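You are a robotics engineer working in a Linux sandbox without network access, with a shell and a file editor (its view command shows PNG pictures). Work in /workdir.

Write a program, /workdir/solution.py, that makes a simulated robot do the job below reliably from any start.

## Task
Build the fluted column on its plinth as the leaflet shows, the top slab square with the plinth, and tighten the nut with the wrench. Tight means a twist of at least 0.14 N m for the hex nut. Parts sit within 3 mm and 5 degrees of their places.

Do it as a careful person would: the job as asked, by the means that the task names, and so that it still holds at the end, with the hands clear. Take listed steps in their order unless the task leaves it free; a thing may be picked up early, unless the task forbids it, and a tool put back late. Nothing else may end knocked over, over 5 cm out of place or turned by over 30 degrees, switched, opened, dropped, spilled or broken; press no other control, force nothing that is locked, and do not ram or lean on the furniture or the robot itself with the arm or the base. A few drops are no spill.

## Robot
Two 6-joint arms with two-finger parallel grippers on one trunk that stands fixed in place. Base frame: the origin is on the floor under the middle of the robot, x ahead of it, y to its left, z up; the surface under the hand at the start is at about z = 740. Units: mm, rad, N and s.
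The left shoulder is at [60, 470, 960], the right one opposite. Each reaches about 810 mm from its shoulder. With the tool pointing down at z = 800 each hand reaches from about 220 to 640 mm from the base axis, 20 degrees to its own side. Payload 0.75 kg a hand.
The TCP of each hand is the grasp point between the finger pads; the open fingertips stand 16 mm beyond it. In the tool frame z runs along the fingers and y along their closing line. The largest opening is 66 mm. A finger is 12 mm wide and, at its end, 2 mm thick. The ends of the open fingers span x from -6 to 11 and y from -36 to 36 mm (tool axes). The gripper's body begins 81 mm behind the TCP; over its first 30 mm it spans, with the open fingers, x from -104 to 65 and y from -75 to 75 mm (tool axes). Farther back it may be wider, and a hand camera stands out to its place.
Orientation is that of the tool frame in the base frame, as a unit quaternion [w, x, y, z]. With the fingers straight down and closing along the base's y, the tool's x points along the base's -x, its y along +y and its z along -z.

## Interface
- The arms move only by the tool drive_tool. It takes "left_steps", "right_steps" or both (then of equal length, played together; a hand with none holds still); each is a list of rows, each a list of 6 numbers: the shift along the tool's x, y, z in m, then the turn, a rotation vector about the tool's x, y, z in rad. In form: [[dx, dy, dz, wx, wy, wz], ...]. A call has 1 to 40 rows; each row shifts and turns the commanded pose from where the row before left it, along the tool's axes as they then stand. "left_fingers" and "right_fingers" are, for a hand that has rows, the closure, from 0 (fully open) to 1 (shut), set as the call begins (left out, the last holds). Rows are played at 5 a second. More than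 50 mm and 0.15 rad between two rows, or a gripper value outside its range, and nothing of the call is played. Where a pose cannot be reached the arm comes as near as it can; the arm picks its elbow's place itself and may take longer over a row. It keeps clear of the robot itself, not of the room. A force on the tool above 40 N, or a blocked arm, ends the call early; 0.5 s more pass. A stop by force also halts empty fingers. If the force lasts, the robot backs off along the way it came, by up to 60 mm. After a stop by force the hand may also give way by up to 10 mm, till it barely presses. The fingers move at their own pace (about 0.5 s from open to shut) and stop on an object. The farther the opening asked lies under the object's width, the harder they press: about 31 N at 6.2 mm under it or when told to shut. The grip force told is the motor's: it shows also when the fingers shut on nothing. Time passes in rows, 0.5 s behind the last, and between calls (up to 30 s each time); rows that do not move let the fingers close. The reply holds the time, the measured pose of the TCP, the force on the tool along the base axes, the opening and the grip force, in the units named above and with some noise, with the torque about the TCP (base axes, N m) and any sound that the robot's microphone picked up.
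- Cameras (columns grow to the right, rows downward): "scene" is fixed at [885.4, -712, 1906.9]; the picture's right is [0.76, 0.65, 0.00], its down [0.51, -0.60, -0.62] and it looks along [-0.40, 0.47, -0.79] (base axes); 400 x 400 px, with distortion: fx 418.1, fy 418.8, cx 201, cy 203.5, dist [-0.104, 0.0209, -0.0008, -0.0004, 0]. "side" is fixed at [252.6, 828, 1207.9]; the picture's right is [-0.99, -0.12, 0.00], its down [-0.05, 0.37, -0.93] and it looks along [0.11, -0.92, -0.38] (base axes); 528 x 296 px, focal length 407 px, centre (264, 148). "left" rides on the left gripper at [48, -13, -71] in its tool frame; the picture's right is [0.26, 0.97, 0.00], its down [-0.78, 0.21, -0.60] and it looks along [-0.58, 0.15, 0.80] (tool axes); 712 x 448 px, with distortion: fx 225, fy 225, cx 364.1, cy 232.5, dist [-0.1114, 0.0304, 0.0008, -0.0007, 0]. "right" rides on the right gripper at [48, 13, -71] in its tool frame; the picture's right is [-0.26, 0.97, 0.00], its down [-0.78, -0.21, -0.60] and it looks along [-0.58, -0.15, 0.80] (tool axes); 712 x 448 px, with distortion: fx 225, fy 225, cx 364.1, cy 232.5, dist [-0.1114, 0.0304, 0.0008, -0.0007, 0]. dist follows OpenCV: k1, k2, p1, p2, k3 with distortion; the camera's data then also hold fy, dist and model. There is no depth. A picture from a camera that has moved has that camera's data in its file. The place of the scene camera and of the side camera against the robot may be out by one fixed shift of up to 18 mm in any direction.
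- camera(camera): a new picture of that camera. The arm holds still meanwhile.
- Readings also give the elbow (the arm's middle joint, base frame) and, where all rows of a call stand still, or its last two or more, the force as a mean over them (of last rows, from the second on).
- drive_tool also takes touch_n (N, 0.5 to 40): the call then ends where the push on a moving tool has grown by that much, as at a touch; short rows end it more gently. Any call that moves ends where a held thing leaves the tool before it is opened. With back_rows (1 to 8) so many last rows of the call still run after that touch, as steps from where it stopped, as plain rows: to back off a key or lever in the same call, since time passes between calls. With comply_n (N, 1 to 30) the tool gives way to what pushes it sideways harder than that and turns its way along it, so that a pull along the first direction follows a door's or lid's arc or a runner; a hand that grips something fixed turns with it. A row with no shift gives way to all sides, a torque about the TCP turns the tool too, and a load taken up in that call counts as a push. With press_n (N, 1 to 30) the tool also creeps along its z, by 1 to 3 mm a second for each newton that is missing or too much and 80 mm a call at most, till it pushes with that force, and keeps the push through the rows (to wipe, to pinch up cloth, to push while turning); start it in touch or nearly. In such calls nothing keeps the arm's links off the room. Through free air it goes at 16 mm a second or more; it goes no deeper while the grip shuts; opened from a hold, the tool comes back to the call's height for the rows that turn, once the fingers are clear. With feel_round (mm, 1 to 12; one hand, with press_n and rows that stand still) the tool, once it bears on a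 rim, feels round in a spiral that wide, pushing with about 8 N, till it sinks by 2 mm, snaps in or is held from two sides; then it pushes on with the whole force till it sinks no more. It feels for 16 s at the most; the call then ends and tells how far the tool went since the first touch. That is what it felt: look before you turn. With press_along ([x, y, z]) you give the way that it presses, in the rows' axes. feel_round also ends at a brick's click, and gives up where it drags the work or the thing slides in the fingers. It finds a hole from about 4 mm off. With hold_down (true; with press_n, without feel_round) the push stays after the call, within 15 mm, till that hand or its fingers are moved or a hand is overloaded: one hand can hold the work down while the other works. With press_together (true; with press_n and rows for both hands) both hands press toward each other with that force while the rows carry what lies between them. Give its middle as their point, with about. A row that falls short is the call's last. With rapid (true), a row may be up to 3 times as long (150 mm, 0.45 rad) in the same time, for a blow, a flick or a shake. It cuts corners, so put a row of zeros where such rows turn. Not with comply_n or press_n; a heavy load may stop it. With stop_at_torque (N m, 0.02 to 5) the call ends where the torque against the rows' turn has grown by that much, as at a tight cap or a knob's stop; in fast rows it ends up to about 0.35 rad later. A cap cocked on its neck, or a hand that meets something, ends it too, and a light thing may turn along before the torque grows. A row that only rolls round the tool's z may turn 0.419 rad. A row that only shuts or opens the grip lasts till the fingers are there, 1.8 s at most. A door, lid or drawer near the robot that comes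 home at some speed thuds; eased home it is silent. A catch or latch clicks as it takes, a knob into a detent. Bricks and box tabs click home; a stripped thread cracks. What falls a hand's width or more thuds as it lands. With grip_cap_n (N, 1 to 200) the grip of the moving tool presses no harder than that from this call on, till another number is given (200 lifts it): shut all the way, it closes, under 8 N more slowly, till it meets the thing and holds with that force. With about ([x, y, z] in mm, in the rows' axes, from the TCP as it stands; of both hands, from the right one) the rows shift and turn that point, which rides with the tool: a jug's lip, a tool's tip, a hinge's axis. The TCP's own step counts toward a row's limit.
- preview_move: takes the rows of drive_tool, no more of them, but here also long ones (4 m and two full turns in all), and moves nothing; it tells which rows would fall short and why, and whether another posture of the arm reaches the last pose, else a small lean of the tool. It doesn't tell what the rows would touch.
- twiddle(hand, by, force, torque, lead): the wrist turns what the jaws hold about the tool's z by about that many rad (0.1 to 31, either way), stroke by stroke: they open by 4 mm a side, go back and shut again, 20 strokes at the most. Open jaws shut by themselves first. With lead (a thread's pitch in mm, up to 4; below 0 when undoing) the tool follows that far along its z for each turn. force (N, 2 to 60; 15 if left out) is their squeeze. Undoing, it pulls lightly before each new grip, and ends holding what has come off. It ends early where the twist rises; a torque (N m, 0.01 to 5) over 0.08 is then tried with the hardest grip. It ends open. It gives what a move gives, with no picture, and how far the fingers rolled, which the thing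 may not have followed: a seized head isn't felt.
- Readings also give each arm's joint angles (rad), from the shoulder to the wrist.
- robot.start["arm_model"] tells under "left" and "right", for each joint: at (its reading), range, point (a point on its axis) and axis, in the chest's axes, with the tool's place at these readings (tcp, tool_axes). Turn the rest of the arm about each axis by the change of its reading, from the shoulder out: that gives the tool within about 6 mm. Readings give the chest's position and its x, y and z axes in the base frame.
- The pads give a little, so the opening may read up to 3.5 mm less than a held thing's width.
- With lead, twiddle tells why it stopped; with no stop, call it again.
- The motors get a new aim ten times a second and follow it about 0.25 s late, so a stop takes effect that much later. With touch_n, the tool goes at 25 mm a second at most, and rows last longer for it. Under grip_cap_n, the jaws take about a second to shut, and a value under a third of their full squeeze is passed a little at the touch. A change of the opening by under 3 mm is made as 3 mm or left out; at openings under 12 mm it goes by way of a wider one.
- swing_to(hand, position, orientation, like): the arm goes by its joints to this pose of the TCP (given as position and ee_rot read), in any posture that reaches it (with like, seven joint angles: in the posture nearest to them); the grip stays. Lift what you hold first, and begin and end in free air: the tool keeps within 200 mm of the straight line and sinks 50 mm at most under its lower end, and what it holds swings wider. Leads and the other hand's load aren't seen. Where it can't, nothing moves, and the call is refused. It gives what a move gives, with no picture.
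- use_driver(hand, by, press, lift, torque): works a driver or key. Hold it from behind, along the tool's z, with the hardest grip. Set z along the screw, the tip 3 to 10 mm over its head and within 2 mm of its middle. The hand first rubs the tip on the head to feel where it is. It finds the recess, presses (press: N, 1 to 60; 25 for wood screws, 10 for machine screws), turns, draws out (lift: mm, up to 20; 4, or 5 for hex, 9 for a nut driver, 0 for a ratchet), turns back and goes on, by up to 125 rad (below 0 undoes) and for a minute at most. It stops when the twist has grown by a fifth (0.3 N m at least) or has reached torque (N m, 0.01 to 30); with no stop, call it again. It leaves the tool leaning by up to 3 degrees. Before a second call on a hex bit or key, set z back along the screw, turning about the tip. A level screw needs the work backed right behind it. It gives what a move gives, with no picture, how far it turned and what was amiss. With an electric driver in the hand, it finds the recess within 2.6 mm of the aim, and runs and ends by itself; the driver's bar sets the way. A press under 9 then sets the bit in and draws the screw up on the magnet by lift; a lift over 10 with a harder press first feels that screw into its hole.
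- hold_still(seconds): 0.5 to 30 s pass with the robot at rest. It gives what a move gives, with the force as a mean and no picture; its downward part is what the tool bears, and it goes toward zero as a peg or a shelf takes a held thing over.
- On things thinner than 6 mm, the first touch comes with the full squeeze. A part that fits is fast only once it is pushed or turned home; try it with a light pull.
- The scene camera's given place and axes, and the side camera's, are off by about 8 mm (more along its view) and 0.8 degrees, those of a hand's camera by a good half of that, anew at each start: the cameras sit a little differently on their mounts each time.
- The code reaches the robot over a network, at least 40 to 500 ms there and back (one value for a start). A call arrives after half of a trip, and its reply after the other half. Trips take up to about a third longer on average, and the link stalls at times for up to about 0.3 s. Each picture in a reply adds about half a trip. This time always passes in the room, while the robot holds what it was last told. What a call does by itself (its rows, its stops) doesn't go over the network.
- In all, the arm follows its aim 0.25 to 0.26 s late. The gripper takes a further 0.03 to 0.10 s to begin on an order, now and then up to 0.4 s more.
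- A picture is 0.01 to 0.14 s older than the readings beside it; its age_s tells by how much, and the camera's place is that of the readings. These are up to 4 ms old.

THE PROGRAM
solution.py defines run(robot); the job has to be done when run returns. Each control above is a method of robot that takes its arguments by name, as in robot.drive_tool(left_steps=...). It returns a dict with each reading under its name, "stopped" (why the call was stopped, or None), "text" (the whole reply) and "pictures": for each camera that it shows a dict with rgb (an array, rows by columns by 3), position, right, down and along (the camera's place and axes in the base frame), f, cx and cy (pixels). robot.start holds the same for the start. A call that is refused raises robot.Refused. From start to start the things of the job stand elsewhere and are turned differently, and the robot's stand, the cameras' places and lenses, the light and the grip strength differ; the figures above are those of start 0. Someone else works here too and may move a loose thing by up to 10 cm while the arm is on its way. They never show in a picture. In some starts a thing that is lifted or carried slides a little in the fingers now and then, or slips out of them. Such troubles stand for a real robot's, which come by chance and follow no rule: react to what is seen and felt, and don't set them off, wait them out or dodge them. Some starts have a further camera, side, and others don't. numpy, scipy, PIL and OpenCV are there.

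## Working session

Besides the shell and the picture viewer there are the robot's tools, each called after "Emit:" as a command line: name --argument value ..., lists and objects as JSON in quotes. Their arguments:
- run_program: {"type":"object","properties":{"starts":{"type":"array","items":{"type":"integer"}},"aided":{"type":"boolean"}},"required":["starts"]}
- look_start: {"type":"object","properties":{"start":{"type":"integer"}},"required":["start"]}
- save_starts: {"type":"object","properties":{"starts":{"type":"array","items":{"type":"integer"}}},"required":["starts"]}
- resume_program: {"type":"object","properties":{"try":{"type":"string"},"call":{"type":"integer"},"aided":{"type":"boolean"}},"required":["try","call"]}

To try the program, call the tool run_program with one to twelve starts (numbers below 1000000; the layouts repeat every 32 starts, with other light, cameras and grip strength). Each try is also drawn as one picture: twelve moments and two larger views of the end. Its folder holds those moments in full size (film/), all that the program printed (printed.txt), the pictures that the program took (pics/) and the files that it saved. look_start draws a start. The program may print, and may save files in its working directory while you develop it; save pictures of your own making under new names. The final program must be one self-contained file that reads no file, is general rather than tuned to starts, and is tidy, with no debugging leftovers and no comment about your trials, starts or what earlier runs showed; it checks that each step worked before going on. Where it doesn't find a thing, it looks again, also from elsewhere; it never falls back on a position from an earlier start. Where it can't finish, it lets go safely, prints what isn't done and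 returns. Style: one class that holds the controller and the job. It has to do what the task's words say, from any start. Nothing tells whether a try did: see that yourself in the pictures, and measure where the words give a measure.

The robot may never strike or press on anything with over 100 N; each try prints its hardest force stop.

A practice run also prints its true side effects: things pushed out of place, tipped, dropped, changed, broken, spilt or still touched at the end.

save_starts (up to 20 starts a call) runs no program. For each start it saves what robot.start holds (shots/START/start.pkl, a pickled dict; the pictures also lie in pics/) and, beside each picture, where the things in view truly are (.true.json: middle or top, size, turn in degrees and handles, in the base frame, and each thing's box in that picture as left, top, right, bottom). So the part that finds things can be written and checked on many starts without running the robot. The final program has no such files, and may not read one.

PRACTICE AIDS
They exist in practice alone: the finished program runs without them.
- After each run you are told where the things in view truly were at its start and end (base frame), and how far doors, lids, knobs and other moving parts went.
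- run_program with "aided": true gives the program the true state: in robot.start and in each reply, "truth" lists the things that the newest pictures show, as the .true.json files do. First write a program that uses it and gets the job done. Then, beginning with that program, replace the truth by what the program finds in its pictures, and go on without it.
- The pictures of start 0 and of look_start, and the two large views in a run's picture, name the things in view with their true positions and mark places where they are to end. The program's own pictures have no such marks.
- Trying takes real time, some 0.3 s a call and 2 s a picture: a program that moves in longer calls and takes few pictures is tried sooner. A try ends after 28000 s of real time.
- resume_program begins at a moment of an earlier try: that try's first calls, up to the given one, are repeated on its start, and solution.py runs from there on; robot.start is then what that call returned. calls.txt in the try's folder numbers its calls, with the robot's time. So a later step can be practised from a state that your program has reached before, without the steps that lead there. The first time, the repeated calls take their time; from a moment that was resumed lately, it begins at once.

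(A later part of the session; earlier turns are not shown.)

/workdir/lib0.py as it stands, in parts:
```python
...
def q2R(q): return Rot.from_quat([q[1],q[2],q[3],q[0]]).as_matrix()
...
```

View /workdir/v/a.png

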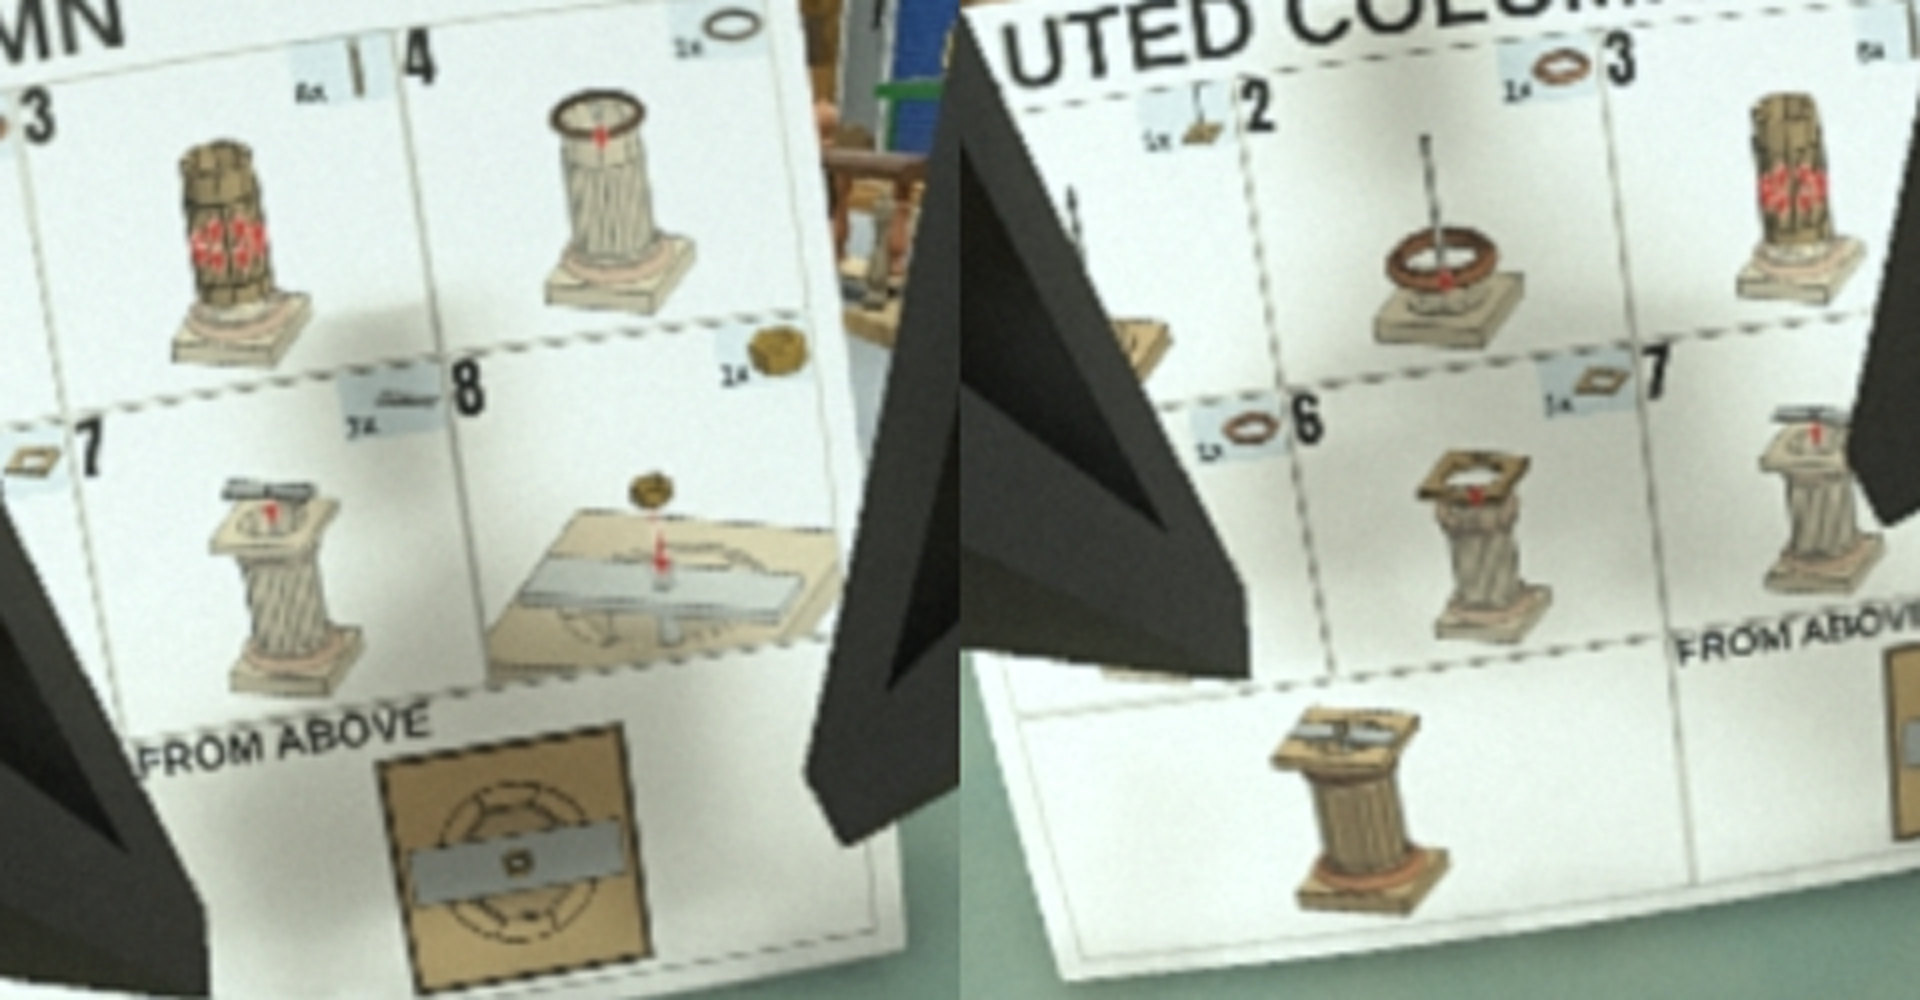

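View /workdir/v/b.png

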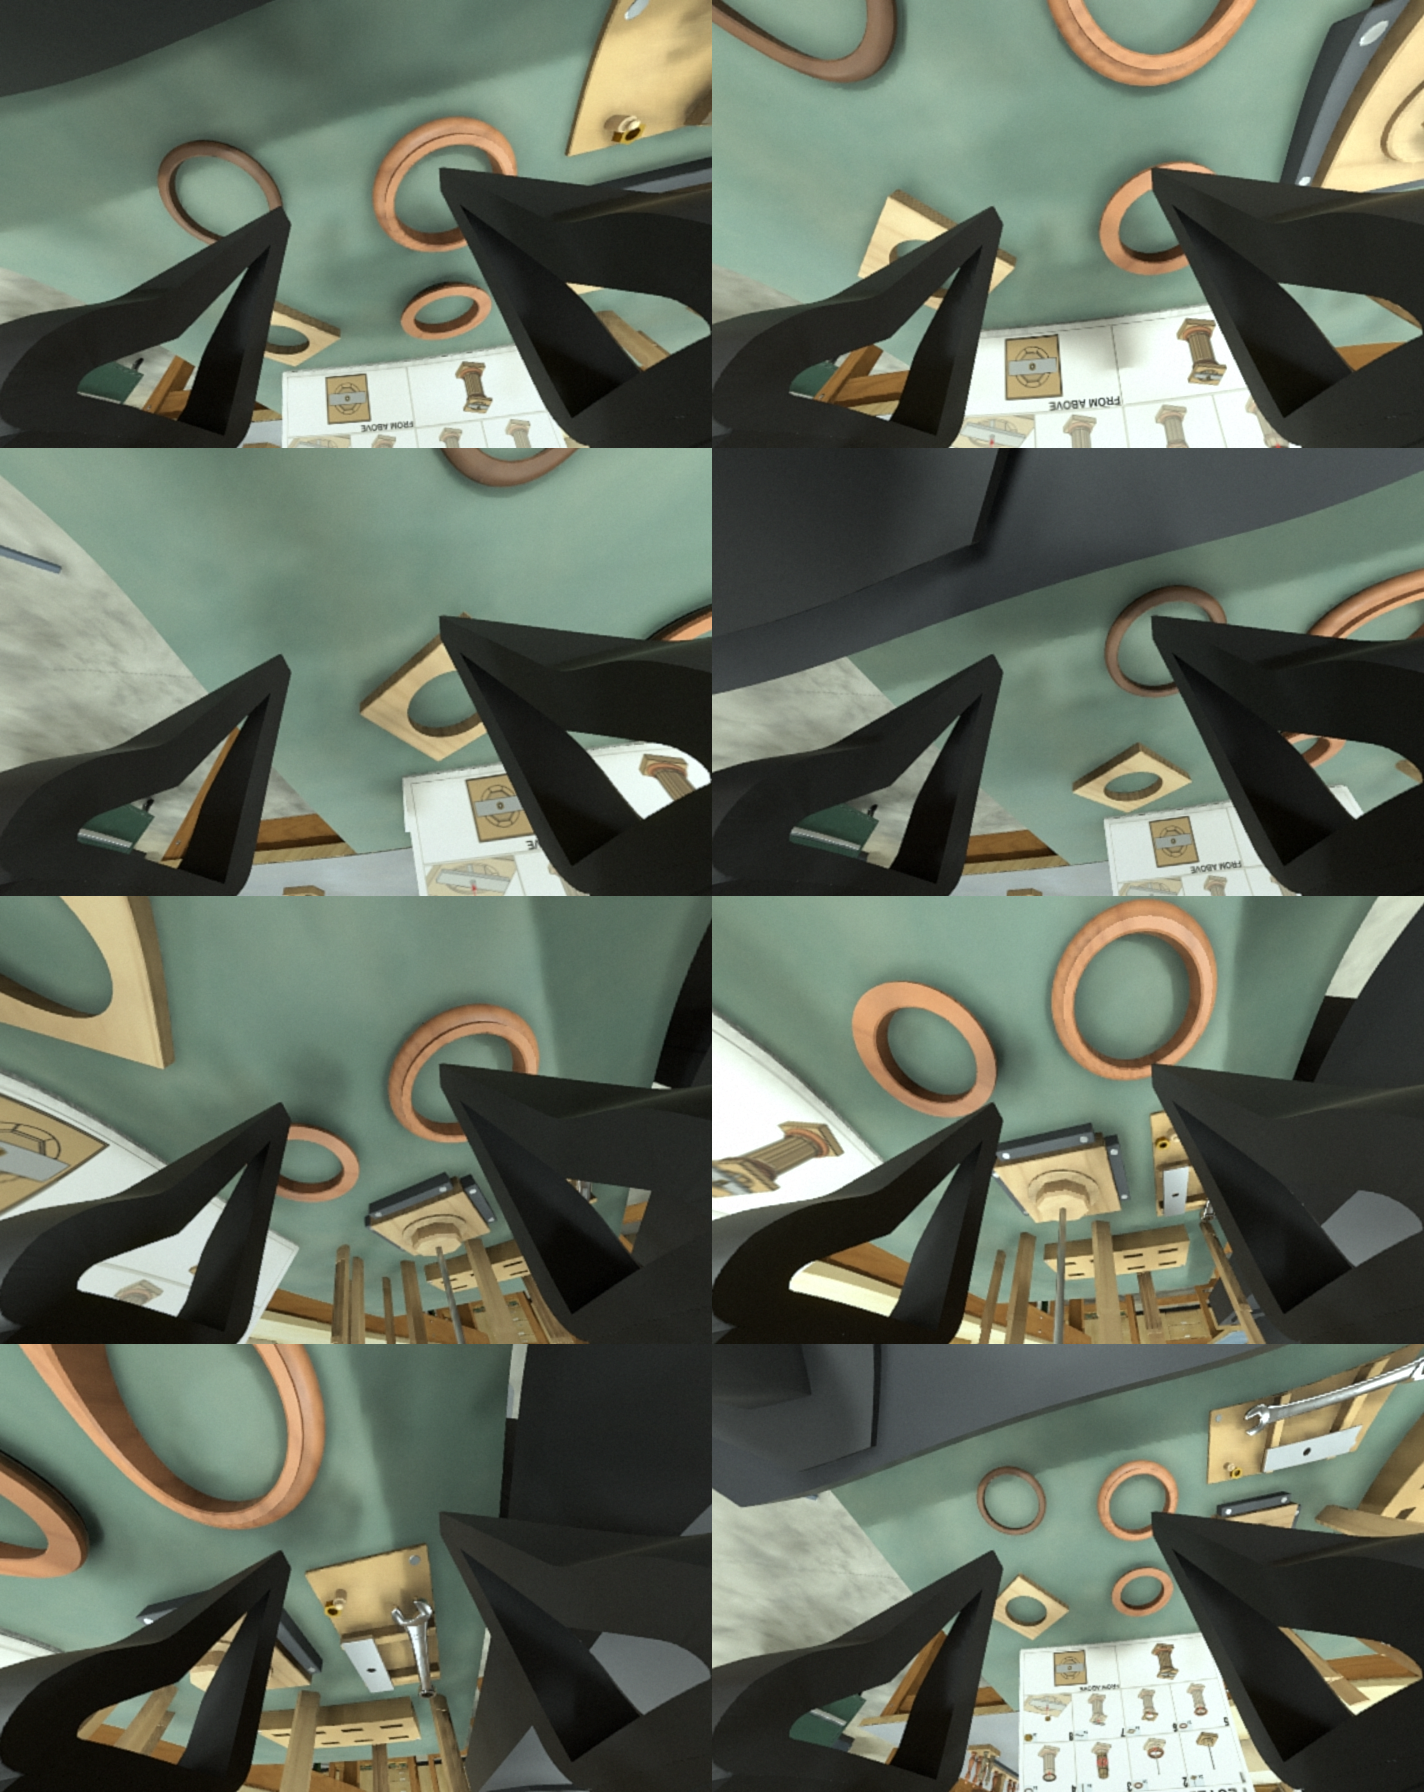

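```bash
cd /workdir
python3 - <<'E'
import pickle,numpy as np
from scipy.spatial.transform import Rotation as Rot
from lib0 import *
s=pickle.load(open('shots/0/start.pkl','rb'))
log=pickle.load(open('runs/004_start0/log.pkl','rb'))
print(log[0][1].keys()); print(log[2][1].keys()); print(log[2][1]['truth'] if 'truth' in log[2][1] else None)
def fk(m,q):
    R=np.eye(3);t=np.zeros(3)
    for j in range(7):
        a=np.array(m['axis'][j]);p=np.array(m['point'][j])
        if not a.any(): continue
        Rj=Rot.from_rotvec(a/np.linalg.norm(a)*(q[j]-m['at'][j])).as_matrix()
        t=t+R@(p-Rj@p);R=R@Rj
    return R@m['tcp']+t+[0,0,960],R@np.array(m['tool_axes']).T
m=s['arm_model']['right']
for tag,o in log:
    if tag=='move':
        p,R=fk(m,o['right_joint angles'])
        print(o['right_joint angles'],p-o['right_position'],np.degrees(Rot.from_matrix(R@q2R(o['right_ee_rot']).T).as_rotvec()))
for h in('left','right'):
  for st in (0,5,9):
    m=pickle.load(open(f'shots/{st}/start.pkl','rb'))['arm_model'][h]
    p,R=fk(m,np.zeros(7));print(h,p,R.ravel())
    P=np.array(m['point']);print(np.linalg.norm(P[3]-P[2]),np.linalg.norm(P[5]-P[3]),np.linalg.norm(m['tcp']-P[5]))
E
```

```text
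dict_keys(['stopped', 'text', 't', 'left_position', 'left_ee_rot', 'left_contact_force', 'left_wrist_torque', 'left_width', 'left_finger_force', 'left_joint angles', 'left_elbow', 'right_position', 'right_ee_rot', 'right_contact_force', 'right_wrist_torque', 'right_width', 'right_finger_force', 'right_joint angles', 'right_elbow', "right joints allow a turn about the tool's z of", 'chest position', 'chest axes', 'truth', 'pictures'])
dict_keys(['stopped', 'text', 'taken', 'truth', 'pictures'])
[{'name': 'fluted stave', 'centre': [342.0, 331.0, 821.0], 'size': [13.0, 32.0, 162.0], 'yaw': -73.0, 'tilt': 0, 'foot_top_z': [740.0, 902.0]}, {'name': 'fluted stave', 'centre': [689.0, 142.0, 821.0], 'size': [13.0, 32.0, 162.0], 'yaw': -128.0, 'tilt': 0, 'foot_top_z': [740.0, 902.0]}, {'name': 'fluted stave', 'centre': [610.0, 189.0, 821.0], 'size': [13.0, 32.0, 162.0], 'yaw': -12.0, 'tilt': 0, 'foot_top_z': [740.0, 902.0]}, {'name': 'fluted stave', 'centre': [578.0, 0.0, 821.0], 'size': [13.0, 32.0, 162.0], 'yaw': -69.0, 'tilt': 0, 'foot_top_z': [740.0, 902.0]}, {'name': 'fluted stave', 'centre': [394.0, 120.0, 821.0], 'size': [13.0, 32.0, 162.0], 'yaw': 58.0, 'tilt': 0, 'foot_top_z': [740.0, 902.0]}, {'name': 'fluted stave', 'centre': [589.0, 57.0, 821.0], 'size': [13.0, 32.0, 162.0], 'yaw': -12.0, 'tilt': 0, 'foot_top_z': [740.0, 902.0]}, {'name': 'fluted stave', 'centre': [524.0, 129.0, 821.0], 'size': [13.0, 32.0, 162.0], 'yaw': 25.0, 'tilt': 0, 'foot_top_z': [740.0, 902.0]}, {'name': 'fluted stave', 'centre': [222.0, 185.0, 821.0], 'size': [13.0, 32.0, 162.0], 'yaw': -141.0, 'tilt': 0, 'foot_top_z': [740.0, 902.0]}, {'name': 'base ring', 'centre': [310.0, -182.0, 750.0], 'size': [115.0, 115.0, 20.0], 'yaw': 168.0, 'tilt': 0, 'foot_top_z': [740.0, 760.0]}, {'name': 'thin neck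 ring', 'centre': [266.0, -355.0, 745.0], 'size': [98.0, 98.0, 10.0], 'yaw': -161.0, 'tilt': 0, 'foot_top_z': [740.0, 750.0]}, {'name': 'flared ring', 'centre': [471.0, -191.0, 748.0], 'size': [110.0, 110.0, 16.0], 'yaw': -154.0, 'tilt': 0, 'foot_top_z': [740.0, 756.0]}, {'name': 'square top slab', 'centre': [460.0, -406.0, 747.0], 'size': [114.0, 114.0, 14.0], 'yaw': 33.0, 'tilt': 0, 'foot_top_z': [740.0, 754.0]}, {'name': 'steel strap', 'centre': [285.0, 40.0, 759.0], 'size': [104.0, 28.0, 5.0], 'yaw': -90.0, 'tilt': 0, 'foot_top_z': [757.0, 762.0]}, {'name': 'hex nut', 'centre': [296.0, -43.0, 748.0], 'size': [13.0, 15.0, 6.0], 'yaw': -85.0, 'tilt': 0, 'foot_top_z': [745.0, 751.0]}, {'name': 'column leaflet', 'centre': [697.0, -270.0, 873.0], 'size': [420.0, 193.0, 265.0], 'yaw': -97.0, 'tilt': 0, 'foot_top_z': [740.0, 1005.0]}, {'name': 'spanner', 'centre': [235.0, 40.0, 759.0], 'size': [174.0, 30.0, 9.0], 'yaw': -90.0, 'tilt': 2, 'foot_top_z': [754.0, 764.0], 'handles': [[234.0, 39.0, 759.0]]}]
[0.787, 0.099, 0.0, 1.506, 0.002, 1.553, 0.785] [-0.11 -0.27 -0.17] [-0.02  0.01  0.07]
[0.663, 0.524, 0.0, 1.007, -0.187, 1.372, 0.679] [ 0.28 -0.34 -0.52] [-0.14  0.12 -0.01]
[0.691, 0.918, 0.0, 0.274, -0.194, 1.693, 0.648] [-0.14  0.22  0.13] [ 0.05 -0.04 -0.01]
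[0.525, 0.52, 0.0, 1.073, -0.155, 1.314, 0.546] [ 0.08 -0.11 -0.1 ] [0.06 0.02 0.01]
[0.288, 0.335, 0.0, 1.354, -0.086, 1.182, 0.309] [-0.14  0.32 -0.56] [-0.02  0.07 -0.  ]
[0.318, 0.257, 0.0, 1.773, -0.117, 0.843, 0.384] [ 0.16 -0.03 -0.23] [-0.08  0.05  0.07]
[0.572, 0.377, 0.0, 1.55, -0.197, 0.955, 0.667] [ 0.01 -0.47 -0.11] [ 0.02  0.14 -0.15]
[0.576, 0.363, 0.0, 1.429, -0.183, 1.126, 0.635] [-0.17 -0.12  0.23] [0.02 0.01 0.04]
[0.73, -0.129, 0.0, 1.929, 0.002, 1.344, 0.73] [-0.12 -0.01  0.24] [-0.02  0.02 -0.07]
[0.845, 0.106, 0.0, 2.26, 0.002, 0.756, 0.841] [-0.06  0.    0.41] [-0.04 -0.05  0.1 ]
[0.574, 0.365, 0.0, 1.874, 0.007, 0.897, 0.569] [-0.12 -0.1  -0.25] [-0.03  0.09 -0.01]
[0.026, 0.143, 0.0, 2.269, 0.021, 0.752, 0.007] [-0.43  0.25 -0.46] [-0.02  0.11  0.05]
[0.298, -0.29, 0.0, 2.758, 0.021, 0.67, 0.284] [-0.3  -0.13 -0.09] [-0.04  0.09  0.05]
[0.625, 0.279, 0.0, 2.014, 0.005, 0.838, -0.59] [0.49 0.08 0.34] [ 0.05 -0.04 -0.  ]
[0.778, 0.377, 0.0, 1.772, 0.0, 0.986, -0.78] [-0.08 -0.57 -0.41] [-0.1  -0.02 -0.13]
[1.068, 0.412, 0.0, 1.901, -0.003, 0.81, -0.496] [ 0.03  0.17 -0.05] [ 0.02 -0.06  0.01]
[0.836, -0.229, 0.0, 2.046, 0.003, 1.34, 0.826] [ 0.04  0.13 -0.07] [ 0.02 -0.01  0.14]
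left [ 119.42  470.04 1759.75] [ 1.  0. -0. -0.  1.  0.  0. -0.  1.]
305.8790774145888 300.0028999859835 199.71492182608688
left [ 119.63  470.05 1759.76] [ 1.  0. -0. -0.  1.  0.  0. -0.  1.]
305.8737157717217 300.01844943269737 199.72183155579162
left [ 119.48  470.02 1759.68] [ 1.  0. -0. -0.  1.  0.  0. -0.  1.]
305.84363652036313 299.9769824503207 199.71452125471495
right [ 119.55 -470.03 1759.8 ] [ 1. -0. -0.  0.  1. -0.  0.  0.  1.]
305.89903563103957 299.94512831516363 199.814664126535
right [ 119.49 -470.   1759.68] [ 1. -0. -0.  0.  1. -0.  0. -0.  1.]
305.8071614596362 300.0210992580355 199.70883806181436
right [ 119.58 -470.07 1759.69] [ 1. -0. -0.  0.  1. -0.  0.  0.  1.]
305.8407101744305 299.99034984479084 199.71827657978628
```

```bash
cd /workdir; cat > lib0.py <<'E'
import numpy as np, cv2, pickle, time
from scipy.spatial.transform import Rotation as Rot
np.set_printoptions(precision=2,suppress=True,linewidth=160)
def q2R(q): return Rot.from_quat([q[1],q[2],q[3],q[0]]).as_matrix()
DOWN=np.diag([-1.,1,-1])
def rz(a): c,s=np.cos(a),np.sin(a); return np.array([[c,-s,0],[s,c,0],[0,0,1.]])
def ry(a): c,s=np.cos(a),np.sin(a); return np.array([[c,0,s],[0,1.,0],[-s,0,c]])
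def rx(a): c,s=np.cos(a),np.sin(a); return np.array([[1.,0,0],[0,c,-s],[0,s,c]])
def Rz(a): return rz(np.radians(a))
def Ry(a): return ry(np.radians(a))
def Rx(a): return rx(np.radians(a))
SG={'left':1,'right':-1}
LO=np.array([-3.054,-1.815,0.035,-3.054,-1.8326,-3.054]);HI=np.array([3.054,1.2217,3.1067,3.054,2.199,3.054])
def fk(h,q,full=False):
    s=SG[h];S=np.array([60,470.*s,960])
    R1=rz(-s*q[0]);R2=R1@ry(q[1]);E=S+R2@[59.55,0,300];R3=R2@ry(q[2]);W=E+R3[:,2]*300
    R4=R3@rz(-s*q[3]);R5=R4@ry(q[4]);R6=R5@rz(-s*q[5]);p=W+R6[:,2]*199.7
    if full: return p,R6,np.array([S,S,E,W,W,W]),np.array([[0,0,-s],R1[:,1],R1[:,1],-s*R3[:,2],R4[:,1],-s*R6[:,2]])
    return p,R6
def ik(h,p,R,flip=False,near=None):
    s=SG[h];d=np.array(p)-199.7*R[:,2]-[60,470*s,960]
    q1=-s*np.arctan2(d[1],d[0]);r=np.hypot(d[0],d[1]);L=np.hypot(59.55,300);a0=np.arctan2(59.55,300)
    c=(d@d-L*L-300**2)/(2*L*300)
    if abs(c)>1: return None
    g=np.arccos(c);q2=np.arctan2(r,d[2])-np.arctan2(300*np.sin(g),L+300*c)-a0;q3=g+a0
    M=(rz(-s*q1)@ry(q2+q3)).T@R
    b=np.arccos(np.clip(M[2,2],-1,1));a=np.arctan2(M[1,2],M[0,2]);cc=np.arctan2(M[2,1],-M[2,0])
    w=lambda x:(x+np.pi)%(2*np.pi)-np.pi
    A=np.array([q1,q2,q3,-s*a,b,-s*cc]);B=np.array([q1,q2,q3,w(-s*a+np.pi),-b,w(-s*cc+np.pi)])
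    if near is not None: return A if np.abs(A-near).sum()<np.abs(B-near).sum() else B
    return B if flip else A
def ok(q,m=0.05): return q is not None and (q>LO+m).all() and (q<HI-m).all() and q[2]>0.196+0.25
def joints(o,h): return np.delete(np.array(o[h+'_joint angles']),2)
class X:
    def __init__(s,robot):
        s.r=robot; s.last=robot.start; s.log=[('start',robot.start,None)]
        s.cmd={h:s.pose(h) for h in('left','right')}
    def pose(s,h): return np.array(s.last[h+'_position']),q2R(s.last[h+'_ee_rot'])
    def move(s,h,p,R,step=30.,ast=0.12,tail=0,frm=None,**kw):
        p=np.array(p,float)
        p0,R0=frm or s.cmd[h]
        w=Rot.from_matrix(R0.T@R).as_rotvec()
        n=int(max(1,np.ceil(np.linalg.norm(p-p0)/step),np.ceil(np.linalg.norm(w)/ast)))
        rows=[];Rc=R0
        for i in range(n):
            rows.append(list(Rc.T@(p-p0)/n/1000)+list(w/n)); Rc=Rc@Rot.from_rotvec(w/n).as_matrix()
        rows+=[[0]*6]*tail
        for i in range(0,len(rows),40):
            o=s.r.drive_tool(**{h+'_steps':[[float(v) for v in r] for r in rows[i:i+40]]},**kw)
        s.last=o; s.cmd[h]=(p,R); s.log.append(('move',o,(h,p,R)))
        pm,Rm=s.pose(h)
        print('t',o['t'],h,'to',p,'err',pm-p,np.degrees(Rot.from_matrix(Rm@R.T).as_rotvec()),'F',o[h+'_contact_force'],'w',o[h+'_width'],o['stopped'],o['text'].split('t: ')[0][:200])
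        return o
    def jmove(s,h,q,**kw):
        q0=ik(h,*s.cmd[h],near=joints(s.last,h))
        n=1
        while 1:
            P=[fk(h,q0+(q-q0)*i/n) for i in range(n+1)]
            rows=[np.r_[a[1].T@(b[0]-a[0])/1000,Rot.from_matrix(a[1].T@b[1]).as_rotvec()] for a,b in zip(P,P[1:])]
            if max(np.linalg.norm(r[:3]) for r in rows)<0.04 and max(np.linalg.norm(r[3:]) for r in rows)<0.14: break
            n+=1
        for i in range(0,len(rows),40): o=s.r.drive_tool(**{h+'_steps':[r.tolist() for r in rows[i:i+40]]},**kw)
        p,R=P[-1]
        s.last=o; s.cmd[h]=(p,R); s.log.append(('move',o,(h,p,R)))
        print('t',o['t'],h,'q',q,'dq',np.degrees(joints(o,h)-q),o['stopped'],o['text'].split('t: ')[0][:200])
    def pic(s,c):
        o=s.r.camera(camera=c); s.log.append(('pic',o,c)); return o
    def save(s): pickle.dump(s.log,open('log.pkl','wb'))
E
cat lib0.py - > solution.py <<'E'
def run(robot):
    x=X(robot); rng=np.random.default_rng(1); T=time.time()
    for h,o in(('right','left'),('left','right')):
        x.jmove(o,ik(o,[300,420*SG[o],1120],DOWN))
        k=0
        while k<30:
            p=rng.uniform([280,-300 if h=='right' else -100,1030],[600,100 if h=='right' else 380,1130])
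            az=rng.uniform(0,360)
            R=Rz(az)@Ry(rng.uniform(0,50))@Rz(-az)@Rz(rng.uniform(-150,150))@DOWN
            q=ik(h,p,R)
            if not ok(q,0.15) or abs(q[3])>1.5 or q[4]<0.3: continue
            if p[0]>520 and p[1]<0 and p[2]<1080: continue
            al=R@[-0.58,0.15*SG[h],0.8];c=p+R@[48,0,-71]
            if al[2]>-0.5: continue
            g=c+al*(c[2]-740)/-al[2]
            if not(250<g[0]<650 and -300<g[1]<300): continue
            q0=joints(x.last,h)
            if min(fk(h,q0+(q-q0)*t)[0][2] for t in np.linspace(0,1,20))<1010: continue
            x.jmove(h,q); x.pic(h); k+=1
    x.save(); print('wall',time.time()-T)
E
```

```text
(no output)
```

Emit:
run_program --starts '[0,32,13]' --aided true

```text
start 0: the program ran to its end; ended at 249 s after 123 calls; force stops 0; side effects: none; picture: runs/005_start0/film.png
truly, at the start (base frame, mm): fluted stave middle [342.0, 331.0, 821.0], turned -73.0 degrees; fluted stave middle [689.0, 142.0, 821.0], turned -128.0 degrees; fluted stave middle [610.0, 189.0, 821.0], turned -12.0 degrees; fluted stave middle [578.0, 0.0, 821.0], turned -69.0 degrees; fluted stave middle [394.0, 120.0, 821.0], turned 58.0 degrees; fluted stave middle [589.0, 57.0, 821.0], turned -12.0 degrees; fluted stave middle [524.0, 129.0, 821.0], turned 25.0 degrees; fluted stave middle [222.0, 185.0, 821.0], turned -141.0 degrees; base ring middle [310.0, -182.0, 750.0], turned 168.0 degrees; thin neck ring middle [266.0, -355.0, 745.0], turned -161.0 degrees; flared ring middle [471.0, -191.0, 748.0], turned -154.0 degrees; square top slab middle [460.0, -406.0, 747.0], turned 33.0 degrees; steel strap middle [285.0, 40.0, 759.0], turned -90.0 degrees; hex nut middle [296.0, -43.0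, 748.0], turned -85.0 degrees; spanner middle [235.0, 40.0, 759.0], turned -90.0 degrees; column plinth middle [415.0, -10.0, 845.0], turned -90.0 degrees
truly, at the end (base frame, mm): fluted stave middle [342.0, 331.0, 821.0], turned -73.0 degrees; fluted stave middle [689.0, 142.0, 821.0], turned -128.0 degrees; fluted stave middle [610.0, 189.0, 821.0], turned -12.0 degrees; fluted stave middle [578.0, 0.0, 821.0], turned -69.0 degrees; fluted stave middle [394.0, 120.0, 821.0], turned 58.0 degrees; fluted stave middle [589.0, 57.0, 821.0], turned -12.0 degrees; fluted stave middle [524.0, 129.0, 821.0], turned 25.0 degrees; fluted stave middle [222.0, 185.0, 821.0], turned -141.0 degrees; base ring middle [310.0, -182.0, 750.0], turned 168.0 degrees; thin neck ring middle [266.0, -355.0, 745.0], turned -161.0 degrees; flared ring middle [471.0, -191.0, 748.0], turned -154.0 degrees; square top slab middle [460.0, -406.0, 747.0], turned 33.0 degrees; steel strap middle [285.0, 40.0, 759.0], turned -90.0 degrees; hex nut middle [296.0, -43.0, 748.0], turned -85.0 degrees
0.34 -0.36] None 
t 135.7 left q [0.72 0.72 0.57 0.83 1.6  1.25] dq [ 0.03 -0.27 -0.58 -0.18  0.6   0.48] None 
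t 140.8 left q [ 0.26  0.12  1.28  0.06  1.49 -1.54] dq [-0.37  1.54 -0.36  0.92  0.31 -0.2 ] None 
t 143.5 left q [ 0.72 -0.27  1.99 -0.33  1.08 -1.75] dq [-0.09  0.55 -0.11  0.46  0.02  0.26] None 
t 147.8 left q [ 0.55  0.52  0.88  0.19  1.77 -0.33] dq [ 0.12 -0.46  0.15 -0.02  0.2  -0.45] None 
t 153.9 left q [ 1.06 -0.11  1.86 -0.42  1.15 -2.73] dq [ 0.04  1.   -0.36 -0.09  0.32  0.35] None 
t 162.3 left q [ 0.34 -0.31  1.79  0.58  1.48  0.88] dq [-0.48  0.87  0.65  0.55  0.08 -0.98] None 
t 165.6 left q [0.71 0.81 0.5  0.27 1.21 2.03] dq [-0.19  0.23 -1.12  0.33  1.33 -0.07] None 
t 172.4 left q [ 0.28  0.19  1.1   0.08  1.92 -2.01] dq [-0.48  1.46 -0.15  0.97 -0.45 -0.16] None 
t 176.9 left q [ 1.2   0.61  0.87 -0.51  1.1  -2.79] dq [-0.02 -0.41 -0.02  0.17  0.9  -0.01] None 
t 182.2 left q [ 0.94  0.25  1.34  0.02  1.59 -0.59] dq [ 0.21  1.55 -0.56 -0.21 -0.15 -0.15] None 
t 184.4 left q [ 0.64  0.54  0.75  0.06  1.66 -1.47] dq [ 0.05 -0.72  0.5   0.1  -0.04  0.36] None 
t 188.3 left q [0.65 0.57 0.84 0.24 1.71 0.21] dq [-0.2  -0.23 -0.68  0.24  0.38 -0.48] None 
t 191.4 left q [0.66 0.52 1.02 0.76 1.75 1.32] dq [-0.28  1.98 -0.8  -0.25  0.17 -0.32] None 
t 195.2 left q [ 0.8   0.28  1.16  0.19  1.58 -0.11] dq [-0.22  1.79 -0.71  0.41  0.65  0.04] None 
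t 197.8 left q [ 0.77  0.26  1.2   0.17  1.81 -1.02] dq [ 0.05  1.44 -0.64  0.31 -0.14  0.14] None 
t 200.4 left q [ 0.51 -0.09  1.62 -0.27  1.82 -1.2 ] dq [ 0.05  0.97 -0.33  0.75 -0.1   0.1 ] None 
t 207.7 left q [0.74 0.68 0.76 0.59 1.05 2.61] dq [-0.09 -0.26 -0.15 -0.28  0.76 -0.04] None 
t 213.4 left q [ 0.82  0.04  1.54 -0.06  1.59 -0.  ] dq [-0.21  1.06 -0.31  0.67 -0.47  0.03] None 
t 217.4 left q [ 0.26 -0.15  2.03  0.08  0.44 -2.14] dq [-0.03  1.11 -0.07  1.16  0.3  -0.65] None 
t 220.7 left q [ 0.52  0.21  1.11  0.18  1.81 -1.01] dq [-0.5  -0.98  1.05  0.15 -0.74 -0.59] None 
t 226.6 left q [0.77 0.2  1.36 0.28 1.43 2.33] dq [-0.28 -0.02 -0.41  0.26  0.34 -0.55] None 
t 230.3 left q [0.23 0.22 1.22 0.53 1.89 0.48] dq [-0.42 -0.81  1.06  0.54 -0.43 -0.25] None 
t 234.0 left q [ 0.88  0.65  0.5  -0.05  1.63  2.52] dq [-0.24 -0.62  0.43  0.55  0.32 -0.39] None 
t 244.6 left q [ 1.   -0.47  1.99 -0.45  1.07 -2.8 ] dq [ 0.23  0.31 -0.19 -0.02  0.28  0.51] None 
t 248.7 left q [ 0.57 -0.08  1.49 -0.01  1.73 -1.58] dq [-0.05 -1.14  0.89  0.13 -0.44 -0.45] None 
wall 271.05761098861694

start 32: the simulator could not run this start; take another

start 13: the program ran to its end; ended at 242 s after 123 calls; force stops 0; side effects: none; picture: runs/005_start13/film.png
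truly, at the start (base frame, mm): fluted stave middle [645.0, 225.0, 821.0], turned -12.0 degrees; fluted stave middle [455.0, 154.0, 821.0], turned -54.0 degrees; fluted stave middle [268.0, 354.0, 821.0], turned 12.0 degrees; fluted stave middle [589.0, 89.0, 821.0], turned 133.0 degrees; fluted stave middle [263.0, 293.0, 821.0], turned 91.0 degrees; fluted stave middle [599.0, 140.0, 821.0], turned -82.0 degrees; fluted stave middle [582.0, 21.0, 821.0], turned -17.0 degrees; fluted stave middle [501.0, 157.0, 821.0], turned 147.0 degrees; base ring middle [332.0, -173.0, 750.0], turned 19.0 degrees; thin neck ring middle [338.0, -399.0, 745.0], turned -77.0 degrees; flared ring middle [481.0, -161.0, 748.0], turned -176.0 degrees; square top slab middle [510.0, -393.0, 747.0], turned -79.0 degrees; steel strap middle [350.0, 147.0, 756.0], turned -99.0 degrees; hex nut middle [331.0, 16.0, 748.0], turned -81.0 degrees; spanner middle [285.0, 90.0, 759.0], turned -90.0 degrees; column plinth middle [465.0, 40.0, 845.0], turned -90.0 degrees
truly, at the end (base frame, mm): fluted stave middle [645.0, 225.0, 821.0], turned -12.0 degrees; fluted stave middle [455.0, 154.0, 821.0], turned -54.0 degrees; fluted stave middle [268.0, 354.0, 821.0], turned 12.0 degrees; fluted stave middle [589.0, 89.0, 821.0], turned 133.0 degrees; fluted stave middle [263.0, 293.0, 821.0], turned 91.0 degrees; fluted stave middle [599.0, 140.0, 821.0], turned -82.0 degrees; fluted stave middle [582.0, 21.0, 821.0], turned -17.0 degrees; fluted stave middle [501.0, 157.0, 821.0], turned 147.0 degrees; base ring middle [332.0, -173.0, 750.0], turned 19.0 degrees; thin neck ring middle [338.0, -399.0, 745.0], turned -77.0 degrees; flared ring middle [481.0, -161.0, 748.0], turned -176.0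 degrees; square top slab middle [510.0, -393.0, 747.0], turned -79.0 degrees; steel strap middle [350.0, 147.0, 756.0], turned -99.0 degrees; hex nut middle [331.0, 16.0, 748.0], turned -81.0 degrees; spanner middle [285.0, 90.0, 759.0], turned -90.0 degrees
 1.43 -0.58] None 
t 131.1 left q [0.72 0.72 0.57 0.83 1.6  1.25] dq [ 0.14 -0.04 -0.58 -0.47  0.49  0.48] None 
t 136.1 left q [ 0.26  0.12  1.28  0.06  1.49 -1.54] dq [-0.32  1.88 -1.05  0.63  0.42 -0.32] None 
t 138.7 left q [ 0.72 -0.27  1.99 -0.33  1.08 -1.75] dq [-0.37  0.55 -0.05  0.46  0.02  0.08] None 
t 142.9 left q [ 0.55  0.52  0.88  0.19  1.77 -0.33] dq [ 0.23 -0.68  0.72 -0.13 -0.14 -0.51] None 
t 149.0 left q [ 1.06 -0.11  1.86 -0.42  1.15 -2.73] dq [-0.07  1.   -0.53 -0.03  0.32  0.29] None 
t 157.2 left q [ 0.34 -0.31  1.79  0.58  1.48  0.88] dq [-0.43  0.59  0.7   0.32 -0.03 -0.98] None 
t 160.6 left q [0.71 0.81 0.5  0.27 1.21 2.03] dq [-0.08 -0.8   1.    0.27  0.07 -0.18] None 
t 167.4 left q [ 0.28  0.19  1.1   0.08  1.92 -2.01] dq [-0.02  1.57 -0.49  0.8  -0.28  0.35] None 
t 171.8 left q [ 1.2   0.61  0.87 -0.51  1.1  -2.79] dq [-0.42 -0.69  0.55  0.23  0.38 -0.3 ] None 
t 177.1 left q [ 0.94  0.25  1.34  0.02  1.59 -0.59] dq [ 0.33  1.66 -0.73 -0.21 -0.03 -0.38] None 
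t 179.3 left q [ 0.64  0.54  0.75  0.06  1.66 -1.47] dq [ 0.05 -1.35  2.39  0.1  -1.13  0.02] None 
t 183.1 left q [0.65 0.57 0.84 0.24 1.71 0.21] dq [-0.09 -0.35 -0.68 -0.04  0.26 -0.53] None 
t 186.0 left q [0.66 0.52 1.02 0.76 1.75 1.32] dq [-0.22  1.58 -0.23 -0.42 -0.06 -0.44] None 
t 189.6 left q [ 0.8   0.28  1.16  0.19  1.58 -0.11] dq [-0.22  1.9  -0.82  0.23  0.48  0.39] None 
t 192.2 left q [ 0.77  0.26  1.2   0.17  1.81 -1.02] dq [ 0.16  1.67 -0.41  0.03 -0.54  0.14] None 
t 194.5 left q [ 0.51 -0.09  1.62 -0.27  1.82 -1.2 ] dq [ 0.45  0.85 -0.56  0.63 -0.16  0.1 ] None 
t 201.7 left q [0.74 0.68 0.76 0.59 1.05 2.61] dq [-0.38 -0.49  0.31 -0.05  0.82 -0.56] None 
t 207.3 left q [ 0.82  0.04  1.54 -0.06  1.59 -0.  ] dq [-0.04  1.23 -0.59  0.44 -0.13  0.26] None 
t 211.4 left q [ 0.26 -0.15  2.03  0.08  0.44 -2.14] dq [ 0.37  1.28 -0.59  0.3   0.3   0.15] None 
t 214.6 left q [ 0.52  0.21  1.11  0.18  1.81 -1.01] dq [-0.33 -0.87  1.05  0.15 -0.74 -0.36] None 
t 220.3 left q [0.77 0.2  1.36 0.28 1.43 2.33] dq [-0.17 -0.3  -0.29 -0.03  0.34 -0.55] None 
t 224.0 left q [0.23 0.22 1.22 0.53 1.89 0.48] dq [-0.08 -0.58  0.66  0.31  0.09  0.26] None 
t 227.6 left q [ 0.88  0.65  0.5  -0.05  1.63  2.52] dq [-0.29 -0.91  1.17  0.32 -0.25 -0.57] None 
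t 238.0 left q [ 1.   -0.47  1.99 -0.45  1.07 -2.8 ] dq [ 0.12  0.31 -0.08 -0.08  0.28  0.74] None 
t 242.0 left q [ 0.57 -0.08  1.49 -0.01  1.73 -1.58] dq [ 0.07 -0.85  0.6  -0.1  -0.33 -0.34] None 
wall 263.1106197834015
```

```bash
cd /workdir; ls runs; tail -n 3 runs/*/printed.txt | cut -c1-200
```

```text
003_start8
004_start0
005_start0
005_start13
005_start32
==> runs/004_start0/printed.txt <==
t 33.3 right to [ 400. -110.  850.] err [-41.9 -65.8   3.7] [ 0.41 -0.24 -0.65] F [-6.0, -6.0, -0.3] w 65.9 None []
t 35.6 right to [290. -60. 800.] err [-37.1 -60.3   8.6] [ 0.89 -0.57 -0.32] F [1.6, 1.6, 4.2] w 65.9 None []
t 39.6 right to [ 290. -200. 1000.] err [-44.2 -63.7  -7.1] [-0.57  0.69  0.34] F [-0.4, 0.2, -5.3] w 65.9 None []

==> runs/005_start0/printed.txt <==
t 244.6 left q [ 1.   -0.47  1.99 -0.45  1.07 -2.8 ] dq [ 0.23  0.31 -0.19 -0.02  0.28  0.51] None 
t 248.7 left q [ 0.57 -0.08  1.49 -0.01  1.73 -1.58] dq [-0.05 -1.14  0.89  0.13 -0.44 -0.45] None 
wall 271.05761098861694

==> runs/005_start13/printed.txt <==
t 238.0 left q [ 1.   -0.47  1.99 -0.45  1.07 -2.8 ] dq [ 0.12  0.31 -0.08 -0.08  0.28  0.74] None 
t 242.0 left q [ 0.57 -0.08  1.49 -0.01  1.73 -1.58] dq [ 0.07 -0.85  0.6  -0.1  -0.33 -0.34] None 
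wall 263.1106197834015

==> runs/005_start32/printed.txt <==
t 2.6 left q [ 0.21 -0.36  1.73 -0.    1.76  0.21] dq [-0.48  1.06 -0.25  0.57 -0.5  -0.37] None 
```

```bash
cd /workdir; ls -la --time-style=full-iso runs/005_start*/ | grep -v '^total' | cut -c30-; cat runs/005_start32/calls.txt; cat runs/005_start32/pics/000_right.json; ps aux | head -20
```

```text
4096 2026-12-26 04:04:07.056219932 +0000 .
4096 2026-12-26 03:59:21.440206278 +0000 ..
2427 1970-01-01 00:00:00.000000000 +0000 calls.txt
4096 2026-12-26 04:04:07.020219931 +0000 film
7521 1970-01-01 00:00:00.000000000 +0000 film.png
4733 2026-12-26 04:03:53.104219265 +0000 log.pkl
4096 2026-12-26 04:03:53.043582425 +0000 pics
6143 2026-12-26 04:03:53.104219265 +0000 printed.txt
4909 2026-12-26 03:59:21.105505996 +0000 solution.py


4096 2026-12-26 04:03:59.720219582 +0000 .
4096 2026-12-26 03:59:21.440206278 +0000 ..
2423 1970-01-01 00:00:00.000000000 +0000 calls.txt
4096 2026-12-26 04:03:59.704219581 +0000 film
5441 1970-01-01 00:00:00.000000000 +0000 film.png
7296 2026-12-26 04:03:45.120218884 +0000 log.pkl
4096 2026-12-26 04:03:44.984553066 +0000 pics
6139 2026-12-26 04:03:45.120218884 +0000 printed.txt
4909 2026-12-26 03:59:20.905345078 +0000 solution.py


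 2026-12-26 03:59:22.036206306 +0000 .
 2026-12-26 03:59:21.440206278 +0000 ..
 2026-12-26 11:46:02.009544881 +0000 .link
 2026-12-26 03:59:22.040806370 +0000 pics
 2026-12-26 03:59:24.741488034 +0000 printed.txt
 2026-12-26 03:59:21.445950453 +0000 solution.py
{"position": [345.3, -128.6, 1033.3], "right": [0.2547, 0.967, -0.0108], "down": [0.7821, -0.1995, 0.5904], "along": [0.5687, -0.1589, -0.807], "f": 225.0, "cx": 364.1, "cy": 232.5, "fy": 225.0, "dist": [-0.1114, 0.0304, 0.0008, -0.0007, 0], "model": "radial", "age_s": 0.04}USER       PID %CPU %MEM    VSZ   RSS TTY      STAT START   TIME COMMAND
root         1  0.2  0.3  64684 12536 ?        S<Ll 03:41   0:59 /process_api --firecracker-init --addr 0.0.0.0:2024 --max-ws-buffer-size 32768 --block-local-connections --log-vsock-port 5002 --control-vsock-port 5001 --listen-vsock-port 2024 --tcp-readiness-only --auth-required
root         2  0.0  0.0      0     0 ?        S    03:41   0:00 [kthreadd]
root         3  0.0  0.0      0     0 ?        S    03:41   0:00 [pool_workqueue_release]
root         4  0.0  0.0      0     0 ?        I<   03:41   0:00 [kworker/R-rcu_gp]
root         5  0.0  0.0      0     0 ?        I<   03:41   0:00 [kworker/R-sync_wq]
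root         6  0.0  0.0      0     0 ?        I<   03:41   0:00 [kworker/R-kvfree_rcu_reclaim]
root         7  0.0  0.0      0     0 ?        I<   03:41   0:00 [kworker/R-slub_flushwq]
root         8  0.0  0.0      0     0 ?        I<   03:41   0:00 [kworker/R-netns]
root        10  0.0  0.0      0     0 ?        I<   03:41   0:00 [kworker/0:0H-kblockd]
root        13  0.0  0.0      0     0 ?        I<   03:41   0:00 [kworker/R-mm_percpu_wq]
root        14  0.0  0.0      0     0 ?        S    03:41   0:00 [ksoftirqd/0]
root        15  0.0  0.0      0     0 ?        I    03:41   0:01 [rcu_preempt]
root        16  0.0  0.0      0     0 ?        S    03:41   0:00 [rcu_exp_par_gp_kthread_worker/0]
root        17  0.0  0.0      0     0 ?        S    03:41   0:00 [rcu_exp_gp_kthread_worker]
root        18  0.0  0.0      0     0 ?        S    03:41   0:00 [migration/0]
root        19  0.0  0.0      0     0 ?        I<   03:41   0:00 [kworker/R-vmap_drain]
root        20  0.0  0.0      0     0 ?        I<   03:41   0:00 [kworker/R-vmap_drain_helpers]
root        21  0.0  0.0      0     0 ?        S    03:41   0:00 [cpuhp/0]
root        22  0.0  0.0      0     0 ?        S    03:41   0:00 [cpuhp/1]cat: runs/005_start32/calls.txt: No such file or directory
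```

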